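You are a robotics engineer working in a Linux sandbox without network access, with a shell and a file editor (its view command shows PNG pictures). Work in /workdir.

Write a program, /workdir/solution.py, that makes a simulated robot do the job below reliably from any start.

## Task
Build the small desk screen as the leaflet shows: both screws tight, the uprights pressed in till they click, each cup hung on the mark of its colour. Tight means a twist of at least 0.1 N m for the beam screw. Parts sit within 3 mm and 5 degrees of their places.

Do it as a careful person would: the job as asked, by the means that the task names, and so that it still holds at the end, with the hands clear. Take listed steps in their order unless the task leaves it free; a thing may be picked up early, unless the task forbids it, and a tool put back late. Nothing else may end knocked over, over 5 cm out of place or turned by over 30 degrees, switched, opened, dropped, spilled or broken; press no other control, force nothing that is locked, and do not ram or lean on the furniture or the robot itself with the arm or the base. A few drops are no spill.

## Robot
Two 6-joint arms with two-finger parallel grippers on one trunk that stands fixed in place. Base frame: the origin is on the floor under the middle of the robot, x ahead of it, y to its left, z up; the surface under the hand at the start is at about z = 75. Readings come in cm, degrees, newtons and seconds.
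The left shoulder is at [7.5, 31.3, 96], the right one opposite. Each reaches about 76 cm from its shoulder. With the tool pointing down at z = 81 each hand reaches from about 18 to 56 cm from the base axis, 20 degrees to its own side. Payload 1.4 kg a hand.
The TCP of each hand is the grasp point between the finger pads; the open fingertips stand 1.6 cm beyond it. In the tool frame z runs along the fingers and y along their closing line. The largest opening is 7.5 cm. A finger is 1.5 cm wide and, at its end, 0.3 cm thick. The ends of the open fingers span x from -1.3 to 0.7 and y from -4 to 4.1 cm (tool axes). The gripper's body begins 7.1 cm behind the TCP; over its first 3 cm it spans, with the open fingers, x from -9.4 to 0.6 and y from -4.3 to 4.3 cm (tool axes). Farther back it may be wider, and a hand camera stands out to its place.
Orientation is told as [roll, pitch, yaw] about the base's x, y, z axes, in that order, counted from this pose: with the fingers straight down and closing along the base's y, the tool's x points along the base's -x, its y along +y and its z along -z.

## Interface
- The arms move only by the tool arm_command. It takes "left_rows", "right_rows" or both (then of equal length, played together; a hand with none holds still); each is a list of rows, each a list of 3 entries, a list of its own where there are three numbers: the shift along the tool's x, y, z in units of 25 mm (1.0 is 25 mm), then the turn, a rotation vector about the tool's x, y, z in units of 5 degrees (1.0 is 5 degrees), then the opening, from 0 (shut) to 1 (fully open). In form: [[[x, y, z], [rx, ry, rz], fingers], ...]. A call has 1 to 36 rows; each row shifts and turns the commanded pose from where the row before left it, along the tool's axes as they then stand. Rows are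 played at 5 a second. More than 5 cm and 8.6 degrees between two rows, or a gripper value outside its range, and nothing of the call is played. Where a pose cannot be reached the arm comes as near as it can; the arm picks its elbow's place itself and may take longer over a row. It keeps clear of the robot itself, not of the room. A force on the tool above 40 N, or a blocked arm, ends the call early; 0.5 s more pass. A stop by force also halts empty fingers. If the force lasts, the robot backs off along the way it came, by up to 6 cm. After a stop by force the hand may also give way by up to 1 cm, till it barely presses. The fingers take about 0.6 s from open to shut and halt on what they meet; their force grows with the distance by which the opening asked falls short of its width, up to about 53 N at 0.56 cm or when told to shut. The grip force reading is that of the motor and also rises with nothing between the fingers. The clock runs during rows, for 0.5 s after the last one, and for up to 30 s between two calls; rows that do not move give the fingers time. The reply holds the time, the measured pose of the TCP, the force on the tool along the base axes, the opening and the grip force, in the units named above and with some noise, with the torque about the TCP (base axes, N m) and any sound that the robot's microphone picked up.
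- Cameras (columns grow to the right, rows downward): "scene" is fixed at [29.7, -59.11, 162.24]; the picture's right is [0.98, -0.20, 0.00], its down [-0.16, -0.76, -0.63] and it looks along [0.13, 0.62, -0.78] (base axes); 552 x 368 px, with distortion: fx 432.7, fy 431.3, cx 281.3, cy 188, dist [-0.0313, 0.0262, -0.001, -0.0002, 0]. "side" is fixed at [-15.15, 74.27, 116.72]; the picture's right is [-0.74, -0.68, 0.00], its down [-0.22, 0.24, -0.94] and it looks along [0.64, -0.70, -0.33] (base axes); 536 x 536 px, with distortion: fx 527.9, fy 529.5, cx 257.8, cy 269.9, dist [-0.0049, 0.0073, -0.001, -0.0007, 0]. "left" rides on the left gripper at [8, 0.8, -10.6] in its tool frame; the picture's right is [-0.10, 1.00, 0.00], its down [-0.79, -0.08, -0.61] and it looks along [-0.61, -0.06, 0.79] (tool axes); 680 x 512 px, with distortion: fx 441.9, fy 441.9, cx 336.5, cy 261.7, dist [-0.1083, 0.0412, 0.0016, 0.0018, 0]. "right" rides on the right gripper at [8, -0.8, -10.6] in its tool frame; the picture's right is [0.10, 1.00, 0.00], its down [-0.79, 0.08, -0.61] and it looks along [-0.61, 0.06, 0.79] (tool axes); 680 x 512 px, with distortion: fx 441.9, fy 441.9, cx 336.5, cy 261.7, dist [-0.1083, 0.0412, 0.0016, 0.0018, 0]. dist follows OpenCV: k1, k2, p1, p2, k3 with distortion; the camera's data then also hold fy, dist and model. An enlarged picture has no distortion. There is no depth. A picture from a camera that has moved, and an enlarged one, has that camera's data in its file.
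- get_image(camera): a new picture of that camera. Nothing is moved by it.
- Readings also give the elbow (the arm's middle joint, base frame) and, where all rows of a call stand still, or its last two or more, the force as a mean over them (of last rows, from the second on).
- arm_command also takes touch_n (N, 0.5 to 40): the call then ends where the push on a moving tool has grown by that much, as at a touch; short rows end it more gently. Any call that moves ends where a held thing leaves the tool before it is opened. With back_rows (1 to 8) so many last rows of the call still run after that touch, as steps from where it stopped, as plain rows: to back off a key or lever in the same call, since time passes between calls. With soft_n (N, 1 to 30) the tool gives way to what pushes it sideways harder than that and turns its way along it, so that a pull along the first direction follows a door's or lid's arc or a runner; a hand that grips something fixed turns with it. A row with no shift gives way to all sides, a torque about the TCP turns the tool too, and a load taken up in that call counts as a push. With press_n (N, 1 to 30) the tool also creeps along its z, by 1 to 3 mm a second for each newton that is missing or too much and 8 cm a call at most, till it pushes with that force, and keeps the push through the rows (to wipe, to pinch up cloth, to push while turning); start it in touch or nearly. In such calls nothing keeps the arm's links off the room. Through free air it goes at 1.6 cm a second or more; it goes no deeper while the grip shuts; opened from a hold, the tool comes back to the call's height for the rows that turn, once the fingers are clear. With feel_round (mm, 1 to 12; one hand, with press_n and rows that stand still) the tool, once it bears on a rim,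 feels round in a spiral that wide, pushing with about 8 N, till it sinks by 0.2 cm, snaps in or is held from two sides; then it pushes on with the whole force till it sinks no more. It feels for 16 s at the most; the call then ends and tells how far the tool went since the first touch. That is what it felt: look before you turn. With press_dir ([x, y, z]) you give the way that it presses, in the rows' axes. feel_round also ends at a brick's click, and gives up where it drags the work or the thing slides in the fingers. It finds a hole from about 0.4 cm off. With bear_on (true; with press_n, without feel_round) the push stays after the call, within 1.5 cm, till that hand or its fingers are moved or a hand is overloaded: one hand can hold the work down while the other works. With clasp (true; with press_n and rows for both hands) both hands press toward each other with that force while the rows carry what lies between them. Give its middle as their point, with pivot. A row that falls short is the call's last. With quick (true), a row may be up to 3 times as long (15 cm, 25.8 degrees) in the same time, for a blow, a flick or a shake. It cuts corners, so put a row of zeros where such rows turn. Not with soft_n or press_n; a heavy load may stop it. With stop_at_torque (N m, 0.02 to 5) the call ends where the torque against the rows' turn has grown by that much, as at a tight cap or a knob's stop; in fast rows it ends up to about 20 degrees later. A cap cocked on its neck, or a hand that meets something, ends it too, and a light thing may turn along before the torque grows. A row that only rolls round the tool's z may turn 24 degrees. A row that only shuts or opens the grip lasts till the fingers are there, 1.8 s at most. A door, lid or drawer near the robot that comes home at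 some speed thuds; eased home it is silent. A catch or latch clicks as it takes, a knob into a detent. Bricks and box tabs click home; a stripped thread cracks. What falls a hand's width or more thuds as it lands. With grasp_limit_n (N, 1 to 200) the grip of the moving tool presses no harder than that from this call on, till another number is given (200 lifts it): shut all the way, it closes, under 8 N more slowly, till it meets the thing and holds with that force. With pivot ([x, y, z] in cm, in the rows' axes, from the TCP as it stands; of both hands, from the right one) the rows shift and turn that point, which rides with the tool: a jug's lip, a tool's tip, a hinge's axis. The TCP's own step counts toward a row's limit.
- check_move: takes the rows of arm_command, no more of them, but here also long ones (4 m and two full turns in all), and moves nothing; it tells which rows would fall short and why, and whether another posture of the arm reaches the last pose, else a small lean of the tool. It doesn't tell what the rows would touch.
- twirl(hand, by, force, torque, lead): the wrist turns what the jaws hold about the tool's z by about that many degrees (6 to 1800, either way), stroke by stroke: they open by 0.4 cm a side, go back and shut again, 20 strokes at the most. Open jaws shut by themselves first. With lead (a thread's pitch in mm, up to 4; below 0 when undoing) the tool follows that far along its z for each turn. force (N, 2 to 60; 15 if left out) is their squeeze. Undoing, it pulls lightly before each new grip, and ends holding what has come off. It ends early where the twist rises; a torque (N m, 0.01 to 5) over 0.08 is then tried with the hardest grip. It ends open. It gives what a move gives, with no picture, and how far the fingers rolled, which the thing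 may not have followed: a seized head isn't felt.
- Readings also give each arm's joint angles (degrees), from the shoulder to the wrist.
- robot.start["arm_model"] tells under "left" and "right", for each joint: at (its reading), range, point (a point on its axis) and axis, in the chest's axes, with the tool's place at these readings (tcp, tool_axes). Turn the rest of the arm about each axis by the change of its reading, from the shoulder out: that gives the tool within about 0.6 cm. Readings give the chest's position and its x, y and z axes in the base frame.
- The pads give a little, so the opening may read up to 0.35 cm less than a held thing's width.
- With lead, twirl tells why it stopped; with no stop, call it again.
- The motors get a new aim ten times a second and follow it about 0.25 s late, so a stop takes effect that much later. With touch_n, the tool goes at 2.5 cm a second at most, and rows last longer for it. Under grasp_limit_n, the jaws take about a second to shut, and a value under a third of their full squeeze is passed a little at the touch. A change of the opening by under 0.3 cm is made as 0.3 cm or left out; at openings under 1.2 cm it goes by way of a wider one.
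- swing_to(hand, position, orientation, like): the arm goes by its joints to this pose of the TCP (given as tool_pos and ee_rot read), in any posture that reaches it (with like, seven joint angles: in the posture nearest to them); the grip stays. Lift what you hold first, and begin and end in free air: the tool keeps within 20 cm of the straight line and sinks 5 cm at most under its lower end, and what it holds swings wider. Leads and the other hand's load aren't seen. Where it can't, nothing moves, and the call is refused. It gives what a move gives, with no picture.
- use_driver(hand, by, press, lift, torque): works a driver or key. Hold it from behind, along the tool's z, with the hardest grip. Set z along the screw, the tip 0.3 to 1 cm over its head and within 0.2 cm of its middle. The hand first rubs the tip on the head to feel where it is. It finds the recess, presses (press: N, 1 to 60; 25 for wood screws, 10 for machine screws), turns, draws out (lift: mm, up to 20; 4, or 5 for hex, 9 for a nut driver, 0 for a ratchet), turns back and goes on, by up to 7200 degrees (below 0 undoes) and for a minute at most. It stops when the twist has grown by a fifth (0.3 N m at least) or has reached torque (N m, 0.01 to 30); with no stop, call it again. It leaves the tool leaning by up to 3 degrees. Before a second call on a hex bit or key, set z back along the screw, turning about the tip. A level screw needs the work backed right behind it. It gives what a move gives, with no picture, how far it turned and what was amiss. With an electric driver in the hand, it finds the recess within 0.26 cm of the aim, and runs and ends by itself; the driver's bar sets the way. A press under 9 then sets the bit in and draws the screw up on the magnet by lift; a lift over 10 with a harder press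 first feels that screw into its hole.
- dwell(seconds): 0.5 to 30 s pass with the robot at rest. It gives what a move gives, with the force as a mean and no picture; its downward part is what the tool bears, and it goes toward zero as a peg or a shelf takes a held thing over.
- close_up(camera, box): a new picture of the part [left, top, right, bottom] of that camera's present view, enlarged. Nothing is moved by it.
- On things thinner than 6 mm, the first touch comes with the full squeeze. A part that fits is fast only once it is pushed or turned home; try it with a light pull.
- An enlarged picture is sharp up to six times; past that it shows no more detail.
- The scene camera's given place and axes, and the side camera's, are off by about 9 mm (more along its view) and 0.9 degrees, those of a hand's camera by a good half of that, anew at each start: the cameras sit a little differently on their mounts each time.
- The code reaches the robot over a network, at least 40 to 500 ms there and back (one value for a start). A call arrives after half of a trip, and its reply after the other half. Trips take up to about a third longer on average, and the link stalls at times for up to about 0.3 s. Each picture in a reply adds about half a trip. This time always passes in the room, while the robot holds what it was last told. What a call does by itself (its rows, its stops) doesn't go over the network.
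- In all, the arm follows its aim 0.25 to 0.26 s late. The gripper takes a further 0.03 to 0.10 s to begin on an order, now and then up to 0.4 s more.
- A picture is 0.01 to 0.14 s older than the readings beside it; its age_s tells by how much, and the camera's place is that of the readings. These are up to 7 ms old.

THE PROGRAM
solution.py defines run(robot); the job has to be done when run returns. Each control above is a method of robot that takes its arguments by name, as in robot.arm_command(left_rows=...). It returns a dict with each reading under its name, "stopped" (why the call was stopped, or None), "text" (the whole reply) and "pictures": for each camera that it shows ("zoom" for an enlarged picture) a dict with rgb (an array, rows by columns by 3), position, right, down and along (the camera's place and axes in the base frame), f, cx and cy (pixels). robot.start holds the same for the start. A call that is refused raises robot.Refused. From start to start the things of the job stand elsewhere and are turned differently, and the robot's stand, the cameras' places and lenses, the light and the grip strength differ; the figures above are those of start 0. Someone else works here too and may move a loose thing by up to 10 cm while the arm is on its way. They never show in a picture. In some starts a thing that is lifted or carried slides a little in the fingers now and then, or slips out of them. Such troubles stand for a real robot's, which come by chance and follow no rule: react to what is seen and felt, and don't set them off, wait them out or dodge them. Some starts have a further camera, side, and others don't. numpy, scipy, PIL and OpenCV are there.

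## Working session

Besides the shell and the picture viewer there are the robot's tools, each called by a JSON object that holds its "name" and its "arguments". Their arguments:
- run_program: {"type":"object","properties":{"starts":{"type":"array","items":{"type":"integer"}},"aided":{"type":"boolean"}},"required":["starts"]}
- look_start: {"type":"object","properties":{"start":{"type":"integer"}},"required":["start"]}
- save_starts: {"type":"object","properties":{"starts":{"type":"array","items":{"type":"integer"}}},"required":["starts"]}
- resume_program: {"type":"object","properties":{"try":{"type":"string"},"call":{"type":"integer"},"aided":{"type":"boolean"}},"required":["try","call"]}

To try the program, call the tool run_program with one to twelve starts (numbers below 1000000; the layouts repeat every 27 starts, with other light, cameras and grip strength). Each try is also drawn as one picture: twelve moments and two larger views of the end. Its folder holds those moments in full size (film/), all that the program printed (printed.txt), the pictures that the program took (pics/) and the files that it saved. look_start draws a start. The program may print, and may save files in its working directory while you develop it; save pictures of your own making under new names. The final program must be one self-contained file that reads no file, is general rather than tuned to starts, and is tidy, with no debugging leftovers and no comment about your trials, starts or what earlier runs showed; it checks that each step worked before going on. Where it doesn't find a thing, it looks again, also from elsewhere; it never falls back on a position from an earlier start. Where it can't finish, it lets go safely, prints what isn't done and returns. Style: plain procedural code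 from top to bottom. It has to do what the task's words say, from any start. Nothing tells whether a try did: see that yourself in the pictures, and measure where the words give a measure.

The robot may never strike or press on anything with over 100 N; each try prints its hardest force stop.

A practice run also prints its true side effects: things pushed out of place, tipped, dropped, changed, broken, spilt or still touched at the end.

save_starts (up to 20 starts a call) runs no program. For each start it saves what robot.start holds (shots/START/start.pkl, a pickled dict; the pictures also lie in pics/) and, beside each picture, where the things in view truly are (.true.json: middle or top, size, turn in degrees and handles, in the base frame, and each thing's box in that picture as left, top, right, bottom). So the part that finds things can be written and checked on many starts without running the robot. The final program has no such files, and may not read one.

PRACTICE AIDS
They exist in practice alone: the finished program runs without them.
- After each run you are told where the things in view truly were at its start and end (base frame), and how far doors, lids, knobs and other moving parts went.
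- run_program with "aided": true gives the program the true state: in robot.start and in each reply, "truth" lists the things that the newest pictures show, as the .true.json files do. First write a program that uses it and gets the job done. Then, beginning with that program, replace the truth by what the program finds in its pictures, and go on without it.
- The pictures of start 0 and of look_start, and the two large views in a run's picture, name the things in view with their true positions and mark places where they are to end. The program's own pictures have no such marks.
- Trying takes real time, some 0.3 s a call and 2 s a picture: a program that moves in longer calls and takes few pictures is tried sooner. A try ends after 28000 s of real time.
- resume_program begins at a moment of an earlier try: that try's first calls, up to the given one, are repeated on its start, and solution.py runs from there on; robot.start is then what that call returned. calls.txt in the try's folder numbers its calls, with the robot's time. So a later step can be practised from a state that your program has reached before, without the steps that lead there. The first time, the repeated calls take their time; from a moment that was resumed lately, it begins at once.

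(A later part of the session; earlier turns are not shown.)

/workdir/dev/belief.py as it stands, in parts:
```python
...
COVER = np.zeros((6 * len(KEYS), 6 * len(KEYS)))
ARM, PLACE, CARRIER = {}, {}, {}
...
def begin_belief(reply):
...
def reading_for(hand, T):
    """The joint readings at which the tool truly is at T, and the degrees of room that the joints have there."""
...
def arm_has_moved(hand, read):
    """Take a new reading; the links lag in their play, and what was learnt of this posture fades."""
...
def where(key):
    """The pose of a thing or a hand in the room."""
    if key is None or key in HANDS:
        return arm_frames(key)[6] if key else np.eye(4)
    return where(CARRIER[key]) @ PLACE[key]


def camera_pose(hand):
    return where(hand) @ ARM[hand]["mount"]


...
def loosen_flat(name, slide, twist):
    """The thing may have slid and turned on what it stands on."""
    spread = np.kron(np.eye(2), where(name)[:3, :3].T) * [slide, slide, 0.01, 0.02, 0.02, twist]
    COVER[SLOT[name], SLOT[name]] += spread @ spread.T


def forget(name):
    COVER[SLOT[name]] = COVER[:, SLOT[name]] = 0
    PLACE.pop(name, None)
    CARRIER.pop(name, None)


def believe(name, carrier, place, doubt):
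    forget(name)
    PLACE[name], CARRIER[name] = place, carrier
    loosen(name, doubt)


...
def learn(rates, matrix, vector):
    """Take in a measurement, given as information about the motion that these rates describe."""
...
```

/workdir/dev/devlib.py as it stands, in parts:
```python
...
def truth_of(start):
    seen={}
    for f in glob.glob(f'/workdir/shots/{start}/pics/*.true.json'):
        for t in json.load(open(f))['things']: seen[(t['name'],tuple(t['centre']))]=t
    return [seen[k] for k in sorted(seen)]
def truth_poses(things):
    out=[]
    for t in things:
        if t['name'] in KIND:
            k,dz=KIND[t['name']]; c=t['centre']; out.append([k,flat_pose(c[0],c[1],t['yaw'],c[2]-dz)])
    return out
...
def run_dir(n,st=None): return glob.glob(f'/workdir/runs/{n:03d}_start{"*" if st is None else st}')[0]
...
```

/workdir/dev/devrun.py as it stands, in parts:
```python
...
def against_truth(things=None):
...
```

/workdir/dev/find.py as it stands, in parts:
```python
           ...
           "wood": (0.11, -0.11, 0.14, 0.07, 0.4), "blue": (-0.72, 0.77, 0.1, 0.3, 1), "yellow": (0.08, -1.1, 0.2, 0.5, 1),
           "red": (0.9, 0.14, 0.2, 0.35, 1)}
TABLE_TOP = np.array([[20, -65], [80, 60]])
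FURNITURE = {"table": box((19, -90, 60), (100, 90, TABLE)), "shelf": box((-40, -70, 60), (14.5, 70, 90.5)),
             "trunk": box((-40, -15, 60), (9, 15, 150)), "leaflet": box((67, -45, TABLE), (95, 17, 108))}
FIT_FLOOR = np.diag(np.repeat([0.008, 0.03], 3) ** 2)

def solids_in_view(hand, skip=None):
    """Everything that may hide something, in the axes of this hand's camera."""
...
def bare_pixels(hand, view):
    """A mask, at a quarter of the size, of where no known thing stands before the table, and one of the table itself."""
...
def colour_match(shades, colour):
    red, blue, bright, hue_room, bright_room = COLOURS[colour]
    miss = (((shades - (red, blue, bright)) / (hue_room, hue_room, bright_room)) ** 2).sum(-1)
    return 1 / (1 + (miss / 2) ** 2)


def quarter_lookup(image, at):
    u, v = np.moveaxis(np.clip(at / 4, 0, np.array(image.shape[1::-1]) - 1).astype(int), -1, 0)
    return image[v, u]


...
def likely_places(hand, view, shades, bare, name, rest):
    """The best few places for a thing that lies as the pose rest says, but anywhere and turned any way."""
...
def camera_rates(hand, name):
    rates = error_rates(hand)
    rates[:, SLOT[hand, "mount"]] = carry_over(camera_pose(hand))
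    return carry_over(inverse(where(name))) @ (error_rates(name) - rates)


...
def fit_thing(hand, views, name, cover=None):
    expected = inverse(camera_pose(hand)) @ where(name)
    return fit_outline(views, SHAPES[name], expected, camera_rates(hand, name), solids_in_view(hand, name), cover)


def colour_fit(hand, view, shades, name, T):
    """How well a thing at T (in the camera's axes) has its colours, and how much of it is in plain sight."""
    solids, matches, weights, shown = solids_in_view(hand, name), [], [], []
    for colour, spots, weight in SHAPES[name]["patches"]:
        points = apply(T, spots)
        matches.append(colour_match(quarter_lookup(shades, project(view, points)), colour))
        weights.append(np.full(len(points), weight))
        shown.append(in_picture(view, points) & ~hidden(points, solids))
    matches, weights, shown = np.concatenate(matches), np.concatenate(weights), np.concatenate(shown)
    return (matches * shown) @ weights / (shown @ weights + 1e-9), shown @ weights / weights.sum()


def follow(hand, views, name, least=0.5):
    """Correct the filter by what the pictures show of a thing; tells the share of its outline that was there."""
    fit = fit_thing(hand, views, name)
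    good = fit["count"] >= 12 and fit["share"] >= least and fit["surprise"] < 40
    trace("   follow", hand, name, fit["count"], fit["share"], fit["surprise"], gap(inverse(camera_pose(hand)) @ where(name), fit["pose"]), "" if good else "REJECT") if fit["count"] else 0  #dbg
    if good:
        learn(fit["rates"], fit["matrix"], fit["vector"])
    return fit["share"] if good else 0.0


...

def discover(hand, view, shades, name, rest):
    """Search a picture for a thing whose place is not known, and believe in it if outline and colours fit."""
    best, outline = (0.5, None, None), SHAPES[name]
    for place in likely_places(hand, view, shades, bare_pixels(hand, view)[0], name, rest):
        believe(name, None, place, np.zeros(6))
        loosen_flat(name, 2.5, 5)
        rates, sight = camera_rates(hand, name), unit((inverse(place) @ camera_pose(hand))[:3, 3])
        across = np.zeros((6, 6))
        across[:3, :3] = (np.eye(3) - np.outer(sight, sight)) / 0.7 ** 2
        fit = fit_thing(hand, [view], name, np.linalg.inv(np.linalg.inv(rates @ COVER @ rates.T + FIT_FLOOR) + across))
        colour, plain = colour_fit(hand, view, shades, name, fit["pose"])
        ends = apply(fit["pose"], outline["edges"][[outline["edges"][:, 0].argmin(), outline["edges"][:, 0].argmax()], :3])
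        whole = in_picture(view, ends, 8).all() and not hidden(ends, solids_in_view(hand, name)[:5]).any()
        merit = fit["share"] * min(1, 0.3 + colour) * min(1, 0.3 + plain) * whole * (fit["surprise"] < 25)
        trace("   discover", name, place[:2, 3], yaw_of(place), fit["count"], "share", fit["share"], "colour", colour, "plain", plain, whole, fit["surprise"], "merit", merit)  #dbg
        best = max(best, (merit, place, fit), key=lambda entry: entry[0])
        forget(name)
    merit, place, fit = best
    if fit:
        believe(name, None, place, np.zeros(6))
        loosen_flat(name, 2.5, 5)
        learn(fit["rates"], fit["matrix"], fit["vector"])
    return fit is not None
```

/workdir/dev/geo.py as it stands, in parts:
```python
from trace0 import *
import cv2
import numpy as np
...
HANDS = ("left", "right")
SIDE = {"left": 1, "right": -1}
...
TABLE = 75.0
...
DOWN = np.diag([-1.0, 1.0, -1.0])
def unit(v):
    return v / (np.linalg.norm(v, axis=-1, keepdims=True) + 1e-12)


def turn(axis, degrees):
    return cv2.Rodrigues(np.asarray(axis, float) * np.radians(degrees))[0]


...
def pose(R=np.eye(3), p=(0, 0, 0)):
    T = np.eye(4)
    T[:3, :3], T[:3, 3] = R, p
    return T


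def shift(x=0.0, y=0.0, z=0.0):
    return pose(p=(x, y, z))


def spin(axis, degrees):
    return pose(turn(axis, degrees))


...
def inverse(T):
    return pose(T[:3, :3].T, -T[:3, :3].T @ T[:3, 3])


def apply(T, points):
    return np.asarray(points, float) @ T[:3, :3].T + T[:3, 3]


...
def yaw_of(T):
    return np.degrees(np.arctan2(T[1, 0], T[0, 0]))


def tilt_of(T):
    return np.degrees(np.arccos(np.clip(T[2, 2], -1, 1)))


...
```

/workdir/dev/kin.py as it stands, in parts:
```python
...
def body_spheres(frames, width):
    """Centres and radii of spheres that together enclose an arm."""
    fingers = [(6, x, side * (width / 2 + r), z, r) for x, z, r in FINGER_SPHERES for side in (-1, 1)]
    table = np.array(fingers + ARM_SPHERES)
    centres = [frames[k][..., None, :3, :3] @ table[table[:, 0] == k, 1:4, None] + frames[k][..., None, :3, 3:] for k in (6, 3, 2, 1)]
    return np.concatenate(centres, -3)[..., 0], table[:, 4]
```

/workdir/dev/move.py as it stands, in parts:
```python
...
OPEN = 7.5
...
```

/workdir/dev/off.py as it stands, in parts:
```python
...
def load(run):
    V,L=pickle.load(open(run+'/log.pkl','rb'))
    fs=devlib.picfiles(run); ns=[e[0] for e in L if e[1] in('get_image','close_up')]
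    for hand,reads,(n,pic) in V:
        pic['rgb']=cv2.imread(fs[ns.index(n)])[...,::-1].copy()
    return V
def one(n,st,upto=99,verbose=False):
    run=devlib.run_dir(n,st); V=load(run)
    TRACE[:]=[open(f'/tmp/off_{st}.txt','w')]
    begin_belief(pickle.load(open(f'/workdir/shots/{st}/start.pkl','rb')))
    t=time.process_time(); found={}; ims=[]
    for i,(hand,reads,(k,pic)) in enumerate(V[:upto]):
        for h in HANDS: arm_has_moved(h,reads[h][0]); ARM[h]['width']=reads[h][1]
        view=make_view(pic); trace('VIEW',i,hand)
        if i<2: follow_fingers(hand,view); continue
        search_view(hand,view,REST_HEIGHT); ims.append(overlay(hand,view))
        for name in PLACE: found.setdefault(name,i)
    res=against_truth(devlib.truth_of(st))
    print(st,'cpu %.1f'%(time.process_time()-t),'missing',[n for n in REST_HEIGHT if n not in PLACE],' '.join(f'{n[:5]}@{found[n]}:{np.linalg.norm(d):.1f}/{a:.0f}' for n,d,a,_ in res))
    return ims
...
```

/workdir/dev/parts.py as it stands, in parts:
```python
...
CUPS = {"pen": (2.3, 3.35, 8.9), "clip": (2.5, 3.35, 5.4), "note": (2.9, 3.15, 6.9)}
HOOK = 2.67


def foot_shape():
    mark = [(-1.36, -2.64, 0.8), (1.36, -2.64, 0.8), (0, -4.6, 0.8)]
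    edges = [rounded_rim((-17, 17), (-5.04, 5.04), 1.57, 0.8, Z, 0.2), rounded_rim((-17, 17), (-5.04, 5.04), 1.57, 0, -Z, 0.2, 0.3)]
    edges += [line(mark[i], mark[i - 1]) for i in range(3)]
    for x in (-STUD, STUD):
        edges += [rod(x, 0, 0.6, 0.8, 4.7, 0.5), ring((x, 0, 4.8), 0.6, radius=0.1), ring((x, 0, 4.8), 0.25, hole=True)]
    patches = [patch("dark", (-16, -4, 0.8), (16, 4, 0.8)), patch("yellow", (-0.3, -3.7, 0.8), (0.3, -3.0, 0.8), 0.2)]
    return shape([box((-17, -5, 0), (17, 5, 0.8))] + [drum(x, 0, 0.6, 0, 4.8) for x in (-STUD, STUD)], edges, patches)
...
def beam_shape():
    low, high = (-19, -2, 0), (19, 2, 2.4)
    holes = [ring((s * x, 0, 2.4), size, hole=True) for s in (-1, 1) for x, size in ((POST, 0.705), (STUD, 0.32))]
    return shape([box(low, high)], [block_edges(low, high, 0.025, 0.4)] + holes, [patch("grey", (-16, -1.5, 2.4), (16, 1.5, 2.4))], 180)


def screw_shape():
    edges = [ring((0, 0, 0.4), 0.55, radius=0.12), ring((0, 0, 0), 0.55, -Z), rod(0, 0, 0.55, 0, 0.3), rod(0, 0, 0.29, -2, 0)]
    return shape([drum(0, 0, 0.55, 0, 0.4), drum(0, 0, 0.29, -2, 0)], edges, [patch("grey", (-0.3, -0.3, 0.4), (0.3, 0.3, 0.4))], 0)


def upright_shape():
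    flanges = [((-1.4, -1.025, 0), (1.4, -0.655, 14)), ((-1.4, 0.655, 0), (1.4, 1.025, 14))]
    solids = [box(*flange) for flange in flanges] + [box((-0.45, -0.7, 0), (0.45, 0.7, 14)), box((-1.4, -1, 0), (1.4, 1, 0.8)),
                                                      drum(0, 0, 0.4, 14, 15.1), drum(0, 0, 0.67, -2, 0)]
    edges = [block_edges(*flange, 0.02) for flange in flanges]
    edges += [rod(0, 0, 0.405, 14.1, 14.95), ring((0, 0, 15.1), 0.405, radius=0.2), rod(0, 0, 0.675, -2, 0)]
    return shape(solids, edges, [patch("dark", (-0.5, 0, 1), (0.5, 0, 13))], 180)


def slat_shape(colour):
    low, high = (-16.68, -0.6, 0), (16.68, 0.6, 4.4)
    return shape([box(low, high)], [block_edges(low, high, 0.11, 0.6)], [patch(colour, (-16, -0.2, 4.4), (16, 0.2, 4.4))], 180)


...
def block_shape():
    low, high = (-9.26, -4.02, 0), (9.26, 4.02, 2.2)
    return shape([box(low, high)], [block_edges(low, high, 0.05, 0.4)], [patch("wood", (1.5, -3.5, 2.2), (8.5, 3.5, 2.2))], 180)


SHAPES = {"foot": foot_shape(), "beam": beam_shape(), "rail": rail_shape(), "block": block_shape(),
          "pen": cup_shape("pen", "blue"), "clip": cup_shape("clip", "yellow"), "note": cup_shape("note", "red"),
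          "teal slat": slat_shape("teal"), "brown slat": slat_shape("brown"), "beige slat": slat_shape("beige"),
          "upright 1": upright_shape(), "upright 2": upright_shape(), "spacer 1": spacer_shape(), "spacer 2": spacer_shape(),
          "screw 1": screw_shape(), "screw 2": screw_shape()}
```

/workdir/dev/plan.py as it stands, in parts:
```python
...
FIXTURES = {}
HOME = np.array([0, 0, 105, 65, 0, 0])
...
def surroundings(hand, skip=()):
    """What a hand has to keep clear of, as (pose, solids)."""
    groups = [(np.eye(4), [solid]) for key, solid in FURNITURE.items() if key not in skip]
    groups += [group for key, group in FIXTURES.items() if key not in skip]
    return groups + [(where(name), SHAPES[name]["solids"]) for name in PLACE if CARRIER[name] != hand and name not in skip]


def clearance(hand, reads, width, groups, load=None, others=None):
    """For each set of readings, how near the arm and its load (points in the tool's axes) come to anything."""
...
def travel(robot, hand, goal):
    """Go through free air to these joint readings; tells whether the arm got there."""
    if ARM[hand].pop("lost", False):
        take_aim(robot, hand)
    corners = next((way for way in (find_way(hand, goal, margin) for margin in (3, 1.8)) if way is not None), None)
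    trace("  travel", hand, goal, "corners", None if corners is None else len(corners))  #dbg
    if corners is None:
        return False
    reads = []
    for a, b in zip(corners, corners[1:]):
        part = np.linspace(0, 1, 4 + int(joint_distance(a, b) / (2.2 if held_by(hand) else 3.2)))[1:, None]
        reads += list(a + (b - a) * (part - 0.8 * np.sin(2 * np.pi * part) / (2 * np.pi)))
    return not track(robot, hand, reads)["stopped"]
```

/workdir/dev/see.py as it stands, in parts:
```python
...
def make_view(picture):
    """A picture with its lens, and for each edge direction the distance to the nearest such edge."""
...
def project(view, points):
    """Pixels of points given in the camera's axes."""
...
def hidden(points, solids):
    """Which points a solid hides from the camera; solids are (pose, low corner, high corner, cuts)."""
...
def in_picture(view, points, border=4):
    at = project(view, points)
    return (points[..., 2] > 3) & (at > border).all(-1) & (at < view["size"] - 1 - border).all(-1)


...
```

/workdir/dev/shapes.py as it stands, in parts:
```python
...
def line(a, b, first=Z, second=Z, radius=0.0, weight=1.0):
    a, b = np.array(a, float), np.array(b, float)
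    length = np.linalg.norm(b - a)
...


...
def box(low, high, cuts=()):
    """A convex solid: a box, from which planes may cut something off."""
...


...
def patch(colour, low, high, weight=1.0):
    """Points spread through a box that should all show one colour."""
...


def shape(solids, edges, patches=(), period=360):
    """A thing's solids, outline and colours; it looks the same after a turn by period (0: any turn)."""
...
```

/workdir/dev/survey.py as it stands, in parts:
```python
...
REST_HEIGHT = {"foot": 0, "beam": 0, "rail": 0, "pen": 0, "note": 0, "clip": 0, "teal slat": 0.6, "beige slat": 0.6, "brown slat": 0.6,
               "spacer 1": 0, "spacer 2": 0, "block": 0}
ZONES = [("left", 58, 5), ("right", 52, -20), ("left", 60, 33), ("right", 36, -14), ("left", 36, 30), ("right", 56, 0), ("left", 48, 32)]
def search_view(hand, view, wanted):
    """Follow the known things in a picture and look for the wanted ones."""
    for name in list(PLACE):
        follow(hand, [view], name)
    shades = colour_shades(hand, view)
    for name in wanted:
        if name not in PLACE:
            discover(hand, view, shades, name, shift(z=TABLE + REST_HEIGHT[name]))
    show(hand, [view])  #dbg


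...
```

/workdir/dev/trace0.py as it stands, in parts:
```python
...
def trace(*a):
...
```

View /tmp/g.png

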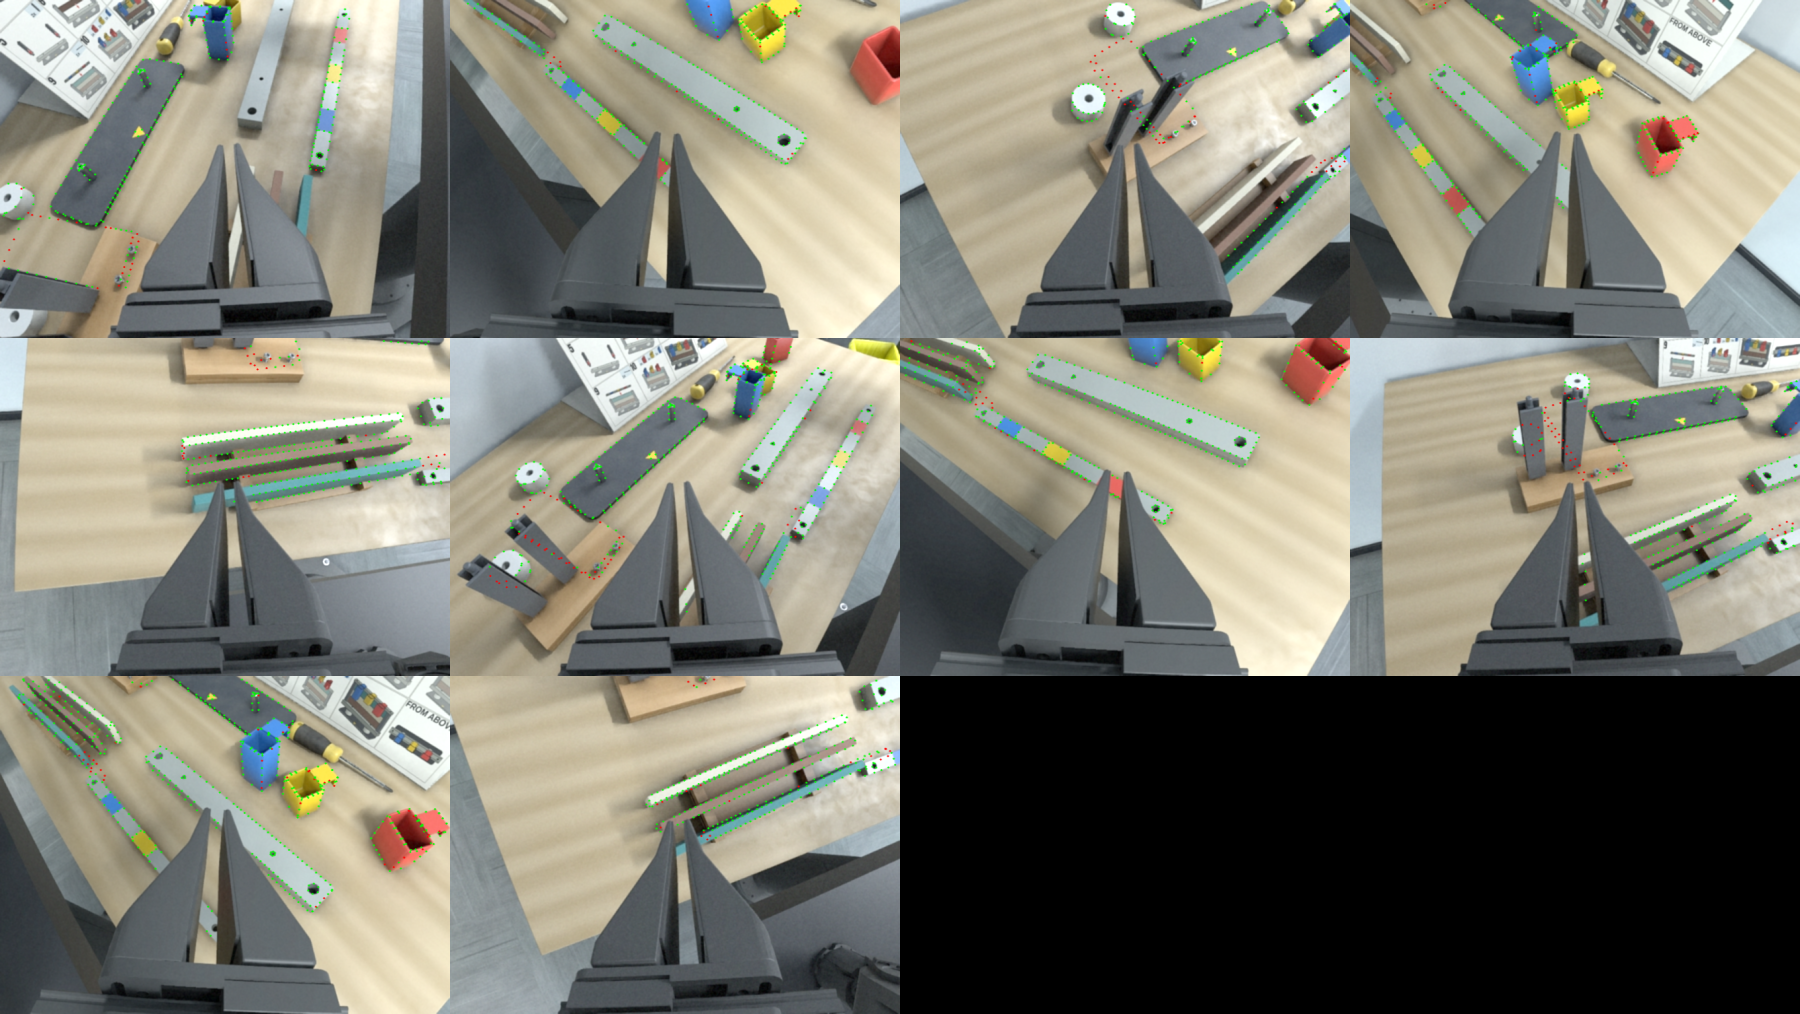

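```bash
cd /workdir/dev
python3 - <<'EOF'
s=open('find.py').read()
a=s.index('def colour_fit'); b=s.index('def follow(')
s=s[:a]+'''def colour_fit(hand, view, shades, name, T):
    """For a thing at T (in the camera's axes): how well its worst patch has its colour, and whether all are in plain sight."""
    solids, matches, plain = solids_in_view(hand, name), [], True
    for colour, spots, _ in SHAPES[name]["patches"]:
        points = apply(T, spots)
        shown = in_picture(view, points, 8) & ~hidden(points, solids)
        plain &= shown.mean() > 0.7 and unit(points.mean(0)) @ camera_pose(hand)[2, :3] < -0.5
        if shown.mean() > 0.3:
            matches.append(colour_match(quarter_lookup(shades, project(view, points[shown])), colour).mean())
    return min(matches, default=1.0), plain


'''+s[b:]
a=s.index('def discover')
s=s[:a]+'''def discover(hand, view, shades, name, rests):
    """Search a picture for a thing whose place is not known, and believe in it if outline and colours fit.

    A thing that fits but is not all in plain sight is only noted among the glimpses.
    """
    bare, best = bare_pixels(hand, view)[0], (0.55, None, None, False)
    for place in [place for rest in rests for place in likely_places(hand, view, shades, bare, name, rest)]:
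        believe(name, None, place, np.zeros(6))
        loosen_flat(name, 2.5, 5)
        rates, sight = camera_rates(hand, name), unit((inverse(place) @ camera_pose(hand))[:3, 3])
        across = np.zeros((6, 6))
        across[:3, :3] = (np.eye(3) - np.outer(sight, sight)) / 0.7 ** 2
        fit = fit_thing(hand, [view], name, np.linalg.inv(np.linalg.inv(rates @ COVER @ rates.T + FIT_FLOOR) + across))
        colour, plain = colour_fit(hand, view, shades, name, fit["pose"])
        merit = fit["share"] * min(1, 0.5 + colour) * (fit["surprise"] < 25) * (fit["count"] > 20)
        trace("   discover", name, place[:2, 3], yaw_of(place), fit["count"], "share", fit["share"], "colour", colour, plain, fit["surprise"], "merit", merit)  #dbg
        best = max(best, (merit, place, fit, plain), key=lambda entry: entry[0])
        forget(name)
    merit, place, fit, plain = best
    if plain and merit > 0.7:
        believe(name, None, place, np.zeros(6))
        loosen_flat(name, 2.5, 5)
        learn(fit["rates"], fit["matrix"], fit["vector"])
    elif fit:
        GLIMPSES.setdefault(name, []).append((merit * fit["count"] ** 0.3, place))
'''
s=s.replace('FIT_FLOOR =','GLIMPSES = {}\nFIT_FLOOR =')
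open('find.py','w').write(s)
s=open('parts.py').read()
s=s.replace('''[patch("grey", (-16, -1.5, 2.4), (16, 1.5, 2.4))], 180)''','''end_patches("grey", 11, 16, 1.5, 2.4), 180)''')
s=s.replace('''[patch(colour, (-16, -0.2, 4.4), (16, 0.2, 4.4))], 180)''','''end_patches(colour, 13.5, 16.3, 0.15, 4.4), 180)''')
s=s.replace('''[patch("wood", (1.5, -3.5, 2.2), (8.5, 3.5, 2.2))], 180)''','''end_patches("wood", 7.9, 8.8, 3.5, 2.2), 180)


def full_block_shape():
    """The block with its fittings standing in it."""
    whole = block_shape()
    for name, offset in FITTINGS.items():
        part = upright_shape() if name in UPRIGHTS else screw_shape()
        whole["edges"] = np.vstack([whole["edges"], part["edges"] + np.r_[offset, np.zeros(12)]])
        whole["solids"] += [box(low + offset, high + offset) for low, high, _ in part["solids"]]
    patches = [patch("wood", (1.5, -3.5, 2.2), (8.8, 3.5, 2.2))]
    patches += [patch("dark", np.add(FITTINGS[name], (-0.5, 0, 2)), np.add(FITTINGS[name], (0.5, 0, 12)), 0.5) for name in UPRIGHTS]
    return shape(whole["solids"], [whole["edges"]], patches)''')
s=s.replace('''HOOK = 2.67
''','''HOOK = 2.67
SPACERS, SCREWS, UPRIGHTS = ("spacer 1", "spacer 2"), ("screw 1", "screw 2"), ("upright 1", "upright 2")
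SLATS = ("brown slat", "beige slat", "teal slat")
FITTINGS = {"screw 1": (7.26, -1.5, 3), "screw 2": (3.26, -1.5, 3), "upright 1": (-0.26, 1.5, 3), "upright 2": (-6.26, 1.5, 3)}


def end_patches(colour, near, far, half, z):
    """Patches on the top of a long part: one all along it and one at each end."""
    return [patch(colour, (a, -half, z), (b, half, z)) for a, b in ((-far, far), (-far, -near), (near, far))]
''')
s=s.replace('"block": block_shape(),','"block": block_shape(), "full block": full_block_shape(),')
open('parts.py','w').write(s)
s=open('survey.py').read()
s=s.replace('"block": 0}','"full block": 0}').replace("shift(z=TABLE + REST_HEIGHT[name])","[shift(z=TABLE + REST_HEIGHT[name])]")
open('survey.py','w').write(s)
s=open('off.py').read()
s=s.replace("t=time.process_time(); found","GLIMPSES.clear(); t=time.process_time(); found").replace("res=against_truth(devlib.truth_of(st))","res=against_truth(devlib.truth_of(st)); m=np.median([r[1] for r in res],0); res=[(n,d-m,a,b) for n,d,a,b in res]")
s=s.replace("[n for n in REST_HEIGHT if n not in PLACE]","[(n,len(GLIMPSES.get(n,[]))) for n in REST_HEIGHT if n not in PLACE]")
open('off.py','w').write(s)
EOF
export OMP_NUM_THREADS=1 OPENBLAS_NUM_THREADS=1; (python3 off.py 14 1,2,3,5 &  python3 off.py 14 6,9,11,14; wait); grep -h "discover full" /tmp/off_*.txt | awk '$NF>0.45' | cut -c13-120 | head -40
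```

```text
1 cpu 9.8 missing [] foot@2:0.0/0 rail@2:0.1/0 pen@2:0.0/0 space@2:0.1/0 beam@3:0.0/-0 note@3:0.0/0 clip@3:0.0/-0 space@4:0.0/-0 teal @6:0.0/0 beige@6:0.1/0 brown@6:0.0/0
2 cpu 9.4 missing [] foot@2:0.1/0 rail@2:0.2/0 pen@2:0.1/0 space@2:0.2/0 beam@3:0.2/-0 note@3:0.3/1 clip@3:0.1/0 teal @6:0.2/0 beige@6:0.2/0 brown@6:0.2/0 space@7:0.3/-0
3 cpu 11.0 missing [('teal slat', 9)] foot@2:0.0/0 rail@2:0.1/0 space@2:0.0/0 beam@3:0.1/1 note@3:0.1/0 clip@3:0.1/0 space@4:0.1/-0 full @4:0.1/0 beige@6:0.1/-0 brown@6:0.1/-0 pen@7:0.1/0
5 cpu 9.9 missing [] foot@2:0.0/0 pen@2:0.0/0 space@2:0.1/-0 rail@3:0.1/0 note@3:0.1/0 clip@3:0.0/0 space@4:0.1/-0 beam@5:0.0/-0 teal @6:0.1/0 beige@6:0.0/0 brown@6:0.1/0
6 cpu 11.5 missing [] foot@2:0.0/-0 rail@2:0.0/-0 beam@3:0.0/0 space@4:0.0/0 space@4:0.0/-0 note@5:0.1/0 clip@5:0.0/0 teal @6:0.1/0 beige@6:0.0/0 brown@6:0.0/0 pen@7:0.0/0
9 cpu 14.5 missing [('teal slat', 9), ('full block', 8)] foot@2:0.1/-0 pen@2:0.0/-0 beam@3:0.2/-1 space@4:0.2/-0 note@5:0.2/-1 clip@5:0.1/-0 beige@6:0.2/-0 brown@6:0.3/-0 space@7:0.2/-0 rail@8:0.2/-0
11 cpu 9.8 missing [] foot@2:0.0/0 rail@2:0.0/-0 space@2:0.0/-0 space@2:0.0/-0 beam@3:0.0/-0 note@3:0.1/-0 clip@3:0.0/0 full @4:0.1/-0 teal @6:0.0/0 beige@6:0.0/0 brown@6:0.0/0 pen@7:0.0/-1
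14 cpu 12.0 missing [('teal slat', 9)] foot@2:0.1/0 rail@2:0.1/0 pen@2:0.1/1 beam@3:0.0/0 space@4:0.1/-0 space@4:0.2/-0 note@5:0.1/0 clip@5:0.0/0 beige@6:0.2/0 brown@6:0.1/1
full block [51.65 28.96] -98.48 163 share 0.89 colour 0.90 False 4.34 merit 0.89
full block [49.46 28.62] -80.75 165 share 0.89 colour 0.90 False 7.04 merit 0.89
full block [50.50 28.97] -92.79 301 share 0.86 colour 0.36 True 1.43 merit 0.73
full block [52.54 31.08] 106.45 209 share 0.48 colour 0.63 True 0.76 merit 0.48
full block [50.54 34.22] -92.97 106 share 0.85 colour 0.98 False 0.36 merit 0.85
full block [52.88 35.18] -112.38 106 share 0.87 colour 0.98 False 23.20 merit 0.87
full block [53.85 35.13] -163.34 46 share 0.65 colour 1.00 False 3.77 merit 0.65
full block [50.52 34.58] -96.75 305 share 0.90 colour 0.60 True 0.43 merit 0.90
full block [52.55 34.56] -88.93 142 share 0.96 colour 0.55 False 5.81 merit 0.96
full block [50.94 34.03] -90.35 297 share 0.95 colour 0.11 True 0.84 merit 0.57
full block [50.29 34.82] -87.27 110 share 0.89 colour 0.95 False 0.55 merit 0.89
full block [51.62 33.93] -110.28 105 share 0.55 colour 0.91 False 16.91 merit 0.55
full block [50.88 34.56] -89.16 279 share 0.96 colour 0.76 True 0.04 merit 0.96
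full block [52.10 34.44] -85.24 68 share 0.86 colour 0.87 False 4.22 merit 0.86
full block [49.94 34.13] -90.26 290 share 0.93 colour 0.60 True 0.40 merit 0.93
full block [50.26 33.43] -87.49 88 share 0.91 colour 0.90 False 0.32 merit 0.91
full block [51.72 33.83] -98.77 91 share 0.81 colour 0.91 False 11.87 merit 0.81
full block [50.50 33.34] -90.61 263 share 0.93 colour 0.31 True 1.42 merit 0.76
full block [50.62 29.60] -91.99 188 share 0.92 colour 0.88 False 0.21 merit 0.92
full block [49.04 29.33] -76.33 173 share 0.65 colour 0.84 False 11.45 merit 0.65
full block [50.33 29.95] -91.88 299 share 0.95 colour 0.47 True 1.58 merit 0.92
full block [52.75 30.64] 105.86 211 share 0.48 colour 0.59 True 0.90 merit 0.48
full block [50.12 38.15] -93.49 293 share 0.89 colour 0.64 True 0.08 merit 0.89
full block [50.16 30.02] -89.43 152 share 0.94 colour 0.92 False 0.39 merit 0.94
full block [51.72 30.29] -105.13 154 share 0.77 colour 0.92 False 19.45 merit 0.77
full block [49.63 29.38] -85.94 298 share 0.89 colour 0.78 False 1.18 merit 0.89
full block [48.07 29.83] -101.66 299 share 0.89 colour 0.78 False 9.73 merit 0.89
full block [48.16 27.09] -101.75 119 share 0.80 colour 0.50 False 8.59 merit 0.80
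full block [48.46 28.91] -103.69 119 share 0.79 colour 0.50 False 8.50 merit 0.78
full block [49.04 30.71] -104.72 74 share 0.55 colour 0.48 False 5.42 merit 0.54
full block [49.23 29.38] -90.30 222 share 0.93 colour 0.88 False 0.08 merit 0.93
full block [49.35 29.10] -89.65 272 share 0.82 colour 0.91 False 0.30 merit 0.82
full block [49.67 29.06] -84.92 288 share 0.86 colour 0.72 False 1.66 merit 0.86
full block [49.43 32.07] -99.08 288 share 0.86 colour 0.72 False 18.95 merit 0.86
full block [49.27 28.61] -90.26 61 share 0.85 colour 0.87 False 0.17 merit 0.85
full block [47.68 28.57] -75.60 61 share 0.85 colour 0.87 False 13.67 merit 0.85
full block [49.42 29.19] -90.33 201 share 0.79 colour 0.96 False 0.09 merit 0.79
```

```bash
cd /workdir/dev
sed -i 's/"red": (0.9, 0.14, 0.2, 0.35, 1)}/"red": (0.9, 0.14, 0.2, 0.35, 1), "slate": (-0.17, 0.25, -0.35, 0.09, 0.9)}/' find.py
sed -i 's/patch("dark", np.add/patch("slate", np.add/; s/patch("dark", (-0.5, 0, 1)/patch("slate", (-0.5, 0, 1)/' parts.py
cat > ortho.py <<'EOF'
from off import *
outs=[]
for st in(5,9):
    V=load(devlib.run_dir(14,st)); one(14,st)
    xs,ys=np.mgrid[90:5:-0.2,75:-80:-0.2]; P=np.stack([xs,ys,75+0*xs],-1); st_=[]
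    for hand,reads,(k,pic) in V:
        for h in HANDS: arm_has_moved(h,reads[h][0]); ARM[h]['width']=reads[h][1]
        v=make_view(pic); Q=apply(inverse(camera_pose(hand)),P); at=project(v,Q)
        ok=in_picture(v,Q)&(abs(Q[...,0]/Q[...,2])<1); ok[ok]=~hidden(Q[ok],solids_in_view(hand)[:5])
        im=cv2.remap(v['smooth'],at.astype(np.float32),None,cv2.INTER_LINEAR); im[~ok]=np.nan; st_.append(im)
    im=np.nan_to_num(np.nanmedian(st_,0)).astype(np.uint8)[...,::-1].copy()
    for x in range(10,90,10): cv2.line(im,(0,int((90-x)*5)),(800,int((90-x)*5)),(255,0,0),1); cv2.putText(im,str(x),(0,int((90-x)*5)),0,0.4,(0,0,255))
    for y in range(-70,80,10): cv2.line(im,(int((75-y)*5),0),(int((75-y)*5),500),(255,0,0),1); cv2.putText(im,str(y),(int((75-y)*5),10),0,0.4,(0,0,255))
    outs.append(im)
cv2.imwrite('/tmp/g.png',np.hstack(outs))
EOF
python3 ortho.py 2>&1 | grep cpu
```

```text
5 cpu 16.3 missing [] foot@2:0.0/0 space@2:0.0/-0 rail@3:0.1/0 note@3:0.1/0 clip@3:0.0/0 space@4:0.1/-0 beam@5:0.1/-0 teal @6:0.1/0 beige@6:0.0/0 brown@6:0.1/0 pen@7:0.0/0
9 cpu 21.8 missing [('teal slat', 9), ('full block', 8)] foot@2:0.1/-0 pen@2:0.0/-0 beam@3:0.2/-1 space@4:0.2/0 note@5:0.2/-1 clip@5:0.1/-0 beige@6:0.2/-0 brown@6:0.3/-0 space@7:0.3/-0 rail@8:0.2/-0
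```

View /tmp/g.png

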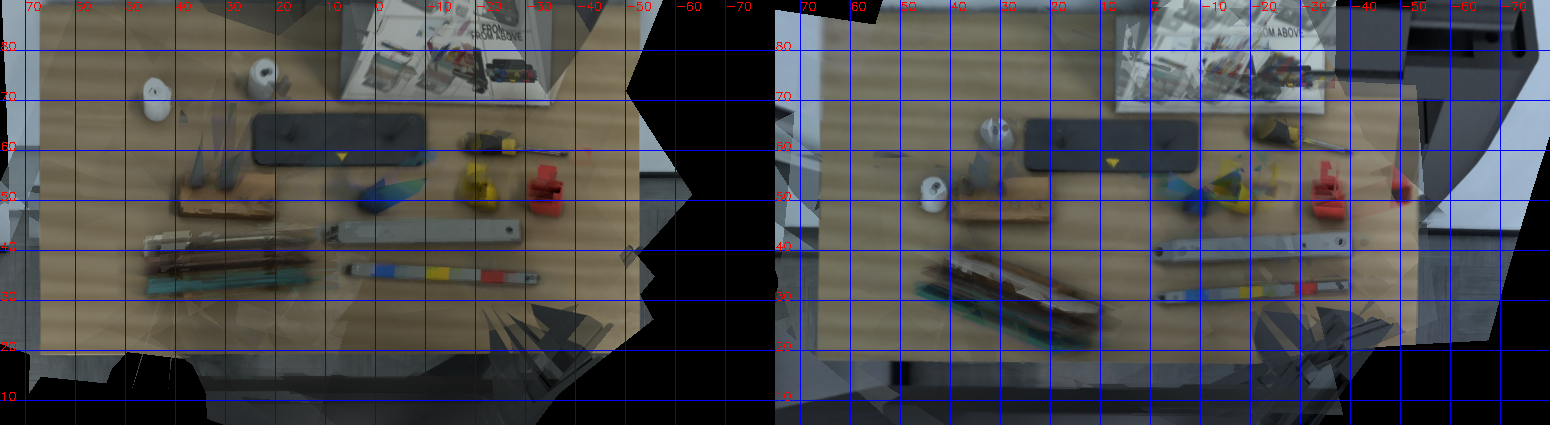

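```bash
cd /workdir/dev
python3 - <<'EOF'
s=open('find.py').read()
s=s.replace('TABLE_TOP = np.array([[20, -65], [80, 60]])','TABLE_TOP = np.array([[17, -55], [82, 68]])').replace('box((67, -45, TABLE), (95, 17, 108))','box((67, -40, TABLE), (95, 11, 108))')
open('find.py','w').write(s)
s=open('kin.py').read()
s=s.replace('''    """Centres and radii of spheres that together enclose an arm."""''','''    """Centres and radii of spheres that enclose an arm, the more loosely the farther from its fingertips."""''')
s=s.replace('''    return np.concatenate(centres, -3)[..., 0], table[:, 4]''','''    return np.concatenate(centres, -3)[..., 0], table[:, 4] + np.where(table[:, 0] == 6, np.clip(-table[:, 3] / 12, 0, 0.7), 0.8)''')
open('kin.py','w').write(s)
s=open('plan.py').read()
s=s.replace('for margin in (3, 1.8)','for margin in (2.5, 1.4)')
open('plan.py','w').write(s)
EOF
cat > grasp.py <<'EOF'
from survey import *
# ---------------------------------------------------------------- choosing how to hold a part


def grasp_pose(point, heading, lean):
    """The tool at a point of a part, closing across the heading and leaning so that the fingers point along it."""
    return shift(*point) @ spin(Z, heading) @ spin(Y, -lean) @ pose(DOWN)


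def tip_depth(lean):
    """How far the lowest corner of the fingers lies below the TCP."""
    return 1.65 * np.cos(np.radians(lean)) + 0.72 * abs(np.sin(np.radians(lean)))


def grasps_of(name):
    """Ways to hold a part, each as the tool's pose on it, the width between the fingers and how much it is disliked."""
    kind, ways = name.split()[0] if name not in SLATS else "slat", []
    if kind == "spacer":
        for heading, lean, back in product(range(0, 360, 10), range(0, 56, 5), (0, 0.6)):
            point = turn(Z, heading) @ (-back - 0.8 * np.sin(np.radians(lean)), 0, tip_depth(lean) + 0.4 + lean / 60)
            ways.append((grasp_pose(point, heading, lean), 5.2, lean / 12 + 4 * back))
    if kind == "screw":
        for heading, lean in product(range(0, 360, 10), (0, 8, 16)):
            point = turn(Z, heading) @ (-1.5 * np.sin(np.radians(lean)), 0, 1.65 * np.cos(np.radians(lean)) - 0.1)
            ways.append((grasp_pose(point, heading, lean), 1.1, lean / 3))
    if kind == "upright":
        for heading, lean, height in product((0, 180), range(-50, 71, 10), (7, 9, 11, 13)):
            ways.append((grasp_pose((0, 0, height), heading, lean), 2.05, abs(lean) / 20 + height / 5))
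    if kind in ("beam", "rail", "slat"):
        width, spare, far = {"beam": (4.0, 0.35, 2), "rail": (2.2, 0.25, 6), "slat": (1.2, 0.6, 8)}[kind]
        for heading, lean, along in product((0, 180), range(-30, 41, 5), range(-far, far + 1, 2)):
            ways.append((grasp_pose((along, 0, tip_depth(lean) + spare), heading, lean), width, abs(lean) / 15 + 3 * abs(along) / far))
    if kind in CUPS:
        half, length, top = CUPS[name]
        for heading, lean, depth in product((0, 180), range(-50, 51, 10), (0.3, 1.3)):
            ways.append((grasp_pose((0, -HOOK / 2, top - 0.4 - depth), heading + 90, lean), 2 * half, abs(lean) / 20))
            ways.append((grasp_pose((0, 0.14 - length, top - 0.4 - depth), heading, lean), 0.28, 1 + abs(lean) / 20))
    return np.array([way[0] for way in ways]), np.array([way[1] for way in ways]), np.array([way[2] for way in ways])


def likenesses(name):
    """The turns of a part that leave it looking the same."""
    period = SHAPES[name]["period"] or 10
    return np.array([spin(Z, angle) for angle in range(0, 360, period)])


def opening_for(width):
    return min(OPEN, width + 1.8)


def tool_merit(hand, tools, width, groups, rise):
    """How good each of many tool poses is: room for the joints there and higher up, and distance from things."""
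    reads, room = reading_for(hand, tools)
    room = np.minimum(room, reading_for(hand, shift(z=rise) @ tools)[1] + 2)
    merit = np.minimum(room, 16) / 2 - 4 * np.maximum(5 - room, 0)
    for size in np.unique(width[room > 0]):
        these = (room > 0) & (width == size)
        clear = clearance(hand, reads[these], opening_for(size), groups, others=[])
        merit[these] += 20 * np.minimum(clear - 0.15, 0)
    return merit


def choose_grasp(hand, name, goals, rise):
    """The best way to take a part that is to end at one of the goals: (merit, tool on the part, width, goal)."""
    tools, widths, dislike = grasps_of(name)
    groups = surroundings(hand, skip=[name])
    first = tool_merit(hand, where(name) @ tools, widths, groups + [(where(name), SHAPES[name]["solids"])] * (name in UPRIGHTS), 3)
    good = np.argsort(dislike - first)[:max(12, 600 // len(goals))]
    second = tool_merit(hand, (goals[:, None] @ tools[good]).reshape(-1, 4, 4), np.tile(widths[good], len(goals)), groups, rise)
    second = second.reshape(len(goals), -1)
    merit = np.minimum(first[good], second) + 0.2 * (first[good] + second) - dislike[good]
    goal, way = np.unravel_index(merit.argmax(), merit.shape)
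    trace("  grasp", hand, name, "merit", merit.max(), first[good[way]], second[goal, way], "at", tools[good[way]][:3, 3], "lean", tilt_of(tools[good[way]] @ pose(DOWN)), widths[good[way]])  #dbg
    return min(first[good[way]], second[goal, way]), tools[good[way]], widths[good[way]], goals[goal]
EOF
sed -i 's/^import cv2/from itertools import product\n\nimport cv2/' geo.py
cat > lay.py <<'EOF'
from grasp import *
import devlib,pickle,sys
np.set_printoptions(precision=1,suppress=True,linewidth=170)
def setup(st):
    begin_belief(pickle.load(open(f'/workdir/shots/{st}/start.pkl','rb'))); FIXTURES.clear()
    for h in HANDS: ARM[h]['grip']=7.5; ARM[h]['read']=HOME+[40*SIDE[h],0,0,0,0,0]
    T=devlib.truth_poses(devlib.truth_of(st)); g=lambda k:[t for n,t in T if n==k]
    for n in('foot','beam','rail','pen','clip','note'): believe(n,None,g(n)[0],np.zeros(6))
    for n,t in zip(SPACERS,sorted(g('spacer'),key=lambda t:t[0,3])): believe(n,None,t,np.zeros(6))
    for n,t in zip(('teal slat','brown slat','beige slat'),sorted(g('slat'),key=lambda t:t[0,3])): believe(n,None,t,np.zeros(6))
    u=sorted(g('upright'),key=lambda t:t[1,3]); B=u[0]@shift(0.26,-1.5,-3); believe('block',None,B,np.zeros(6))
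    for n,o in FITTINGS.items(): believe(n,'block',shift(*o),np.zeros(6))
    FIXTURES['rest']=(where('brown slat')@shift(z=-0.6),[box((-10,-5.5,0),(10,5.5,2))])
if __name__=='__main__':
  for st in range(20):
    setup(st); out=[]
    for n in SPACERS+SCREWS+UPRIGHTS:
        tools,w,dis=grasps_of(n)
        m=tool_merit('left',where(n)@tools,w,surroundings('left',[n]),3); k=(m-dis).argmax()
        out.append(f'{n[:2]}{where(n)[:2,3].round().astype(int)} m{m[k]:.1f} l{tilt_of(tools[k]@pose(DOWN)):.0f}')
    print(st,*out)
EOF
python3 lay.py
```

```text
0 sp[63 36] m8.0 l25 sp[73 31] m8.0 l45 sc[49 28] m8.0 l0 sc[50 32] m8.0 l0 up[53 36] m8.0 l0 up[54 41] m8.0 l20
1 sp[61 29] m8.0 l20 sp[72 27] m5.9 l45 sc[49 22] m8.0 l0 sc[49 26] m8.0 l0 up[52 30] m8.0 l0 up[52 35] m8.0 l0
2 sp[60 33] m7.9 l15 sp[73 29] m8.0 l45 sc[50 26] m8.0 l0 sc[50 30] m8.0 l0 up[52 34] m8.0 l0 up[52 40] m8.0 l10
3 sp[64 30] m8.0 l25 sp[70 44] m8.0 l45 sc[49 26] m8.0 l0 sc[48 30] m8.0 l0 up[51 34] m8.0 l0 up[51 40] m8.0 l0
4 sp[60 37] m8.0 l20 sp[71 33] m8.0 l45 sc[48 26] m8.0 l0 sc[48 30] m8.0 l0 up[52 34] m8.0 l0 up[52 40] m8.0 l10
5 sp[68 44] m8.0 l40 sp[72 23] m8.0 l45 sc[48 22] m8.0 l0 sc[48 26] m8.0 l0 up[52 30] m8.0 l0 up[52 36] m8.0 l0
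6 sp[68 45] m8.0 l45 sp[69 31] m8.0 l40 sc[48 31] m8.0 l0 sc[49 35] m8.0 l0 up[52 38] m8.0 l0 up[52 44] m8.0 l10
7 sp[72 41] m8.0 l50 sp[74 24] m8.0 l50 sc[49 27] m8.0 l0 sc[49 31] m8.0 l0 up[52 35] m8.0 l0 up[51 41] m8.0 l0
8 sp[62 32] m8.0 l20 sp[68 45] m8.0 l40 sc[49 29] m8.0 l0 sc[49 33] m8.0 l0 up[52 36] m8.0 l0 up[51 42] m8.0 l10
9 sp[51 44] m8.0 l0 sp[63 31] m8.0 l25 sc[49 23] m8.0 l0 sc[49 27] m8.0 l0 up[52 30] m8.0 l0 up[52 36] m8.0 l0
10 sp[60 43] m7.9 l20 sp[70 36] m8.0 l40 sc[48 29] m8.0 l0 sc[49 33] m8.0 l0 up[52 36] m8.0 l0 up[52 42] m8.0 l10
11 sp[64 29] m7.7 l25 sp[70 39] m8.0 l45 sc[48 27] m8.0 l0 sc[49 31] m8.0 l0 up[52 35] m8.0 l0 up[52 41] m8.0 l10
12 sp[67 28] m8.0 l35 sp[74 42] m7.5 l50 sc[49 26] m8.0 l0 sc[49 30] m8.0 l0 up[52 33] m8.0 l0 up[52 39] m7.8 l0
13 sp[64 41] m8.0 l30 sp[74 32] m8.0 l50 sc[49 31] m8.0 l0 sc[49 35] m8.0 l0 up[52 39] m8.0 l0 up[53 45] m7.6 l10
14 sp[61 40] m8.0 l25 sp[73 27] m8.0 l50 sc[50 27] m8.0 l0 sc[50 31] m8.0 l0 up[52 35] m8.0 l0 up[52 41] m8.0 l10
15 sp[64 44] m8.0 l30 sp[74 31] m8.0 l50 sc[49 20] m8.0 l0 sc[49 24] m8.0 l0 up[52 28] m8.0 l0 up[52 34] m8.0 l0
16 sp[68 45] m8.0 l40 sp[71 29] m8.0 l45 sc[49 18] m8.0 l0 sc[50 22] m8.0 l0 up[53 25] m8.0 l0 up[53 31] m8.0 l0
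17 sp[64 31] m8.0 l25 sp[69 42] m8.0 l45 sc[49 27] m8.0 l0 sc[50 31] m8.0 l0 up[53 35] m8.0 l0 up[53 41] m8.0 l10
18 sp[63 45] m8.0 l30 sp[65 30] m8.0 l30 sc[50 30] m8.0 l0 sc[50 34] m8.0 l0 up[53 38] m8.0 l0 up[52 44] m7.8 l10
19 sp[65 29] m8.0 l30 sp[73 40] m8.0 l50 sc[51 27] m8.0 l0 sc[50 31] m8.0 l0 up[53 35] m8.0 l0 up[52 41] m7.6 l0
```

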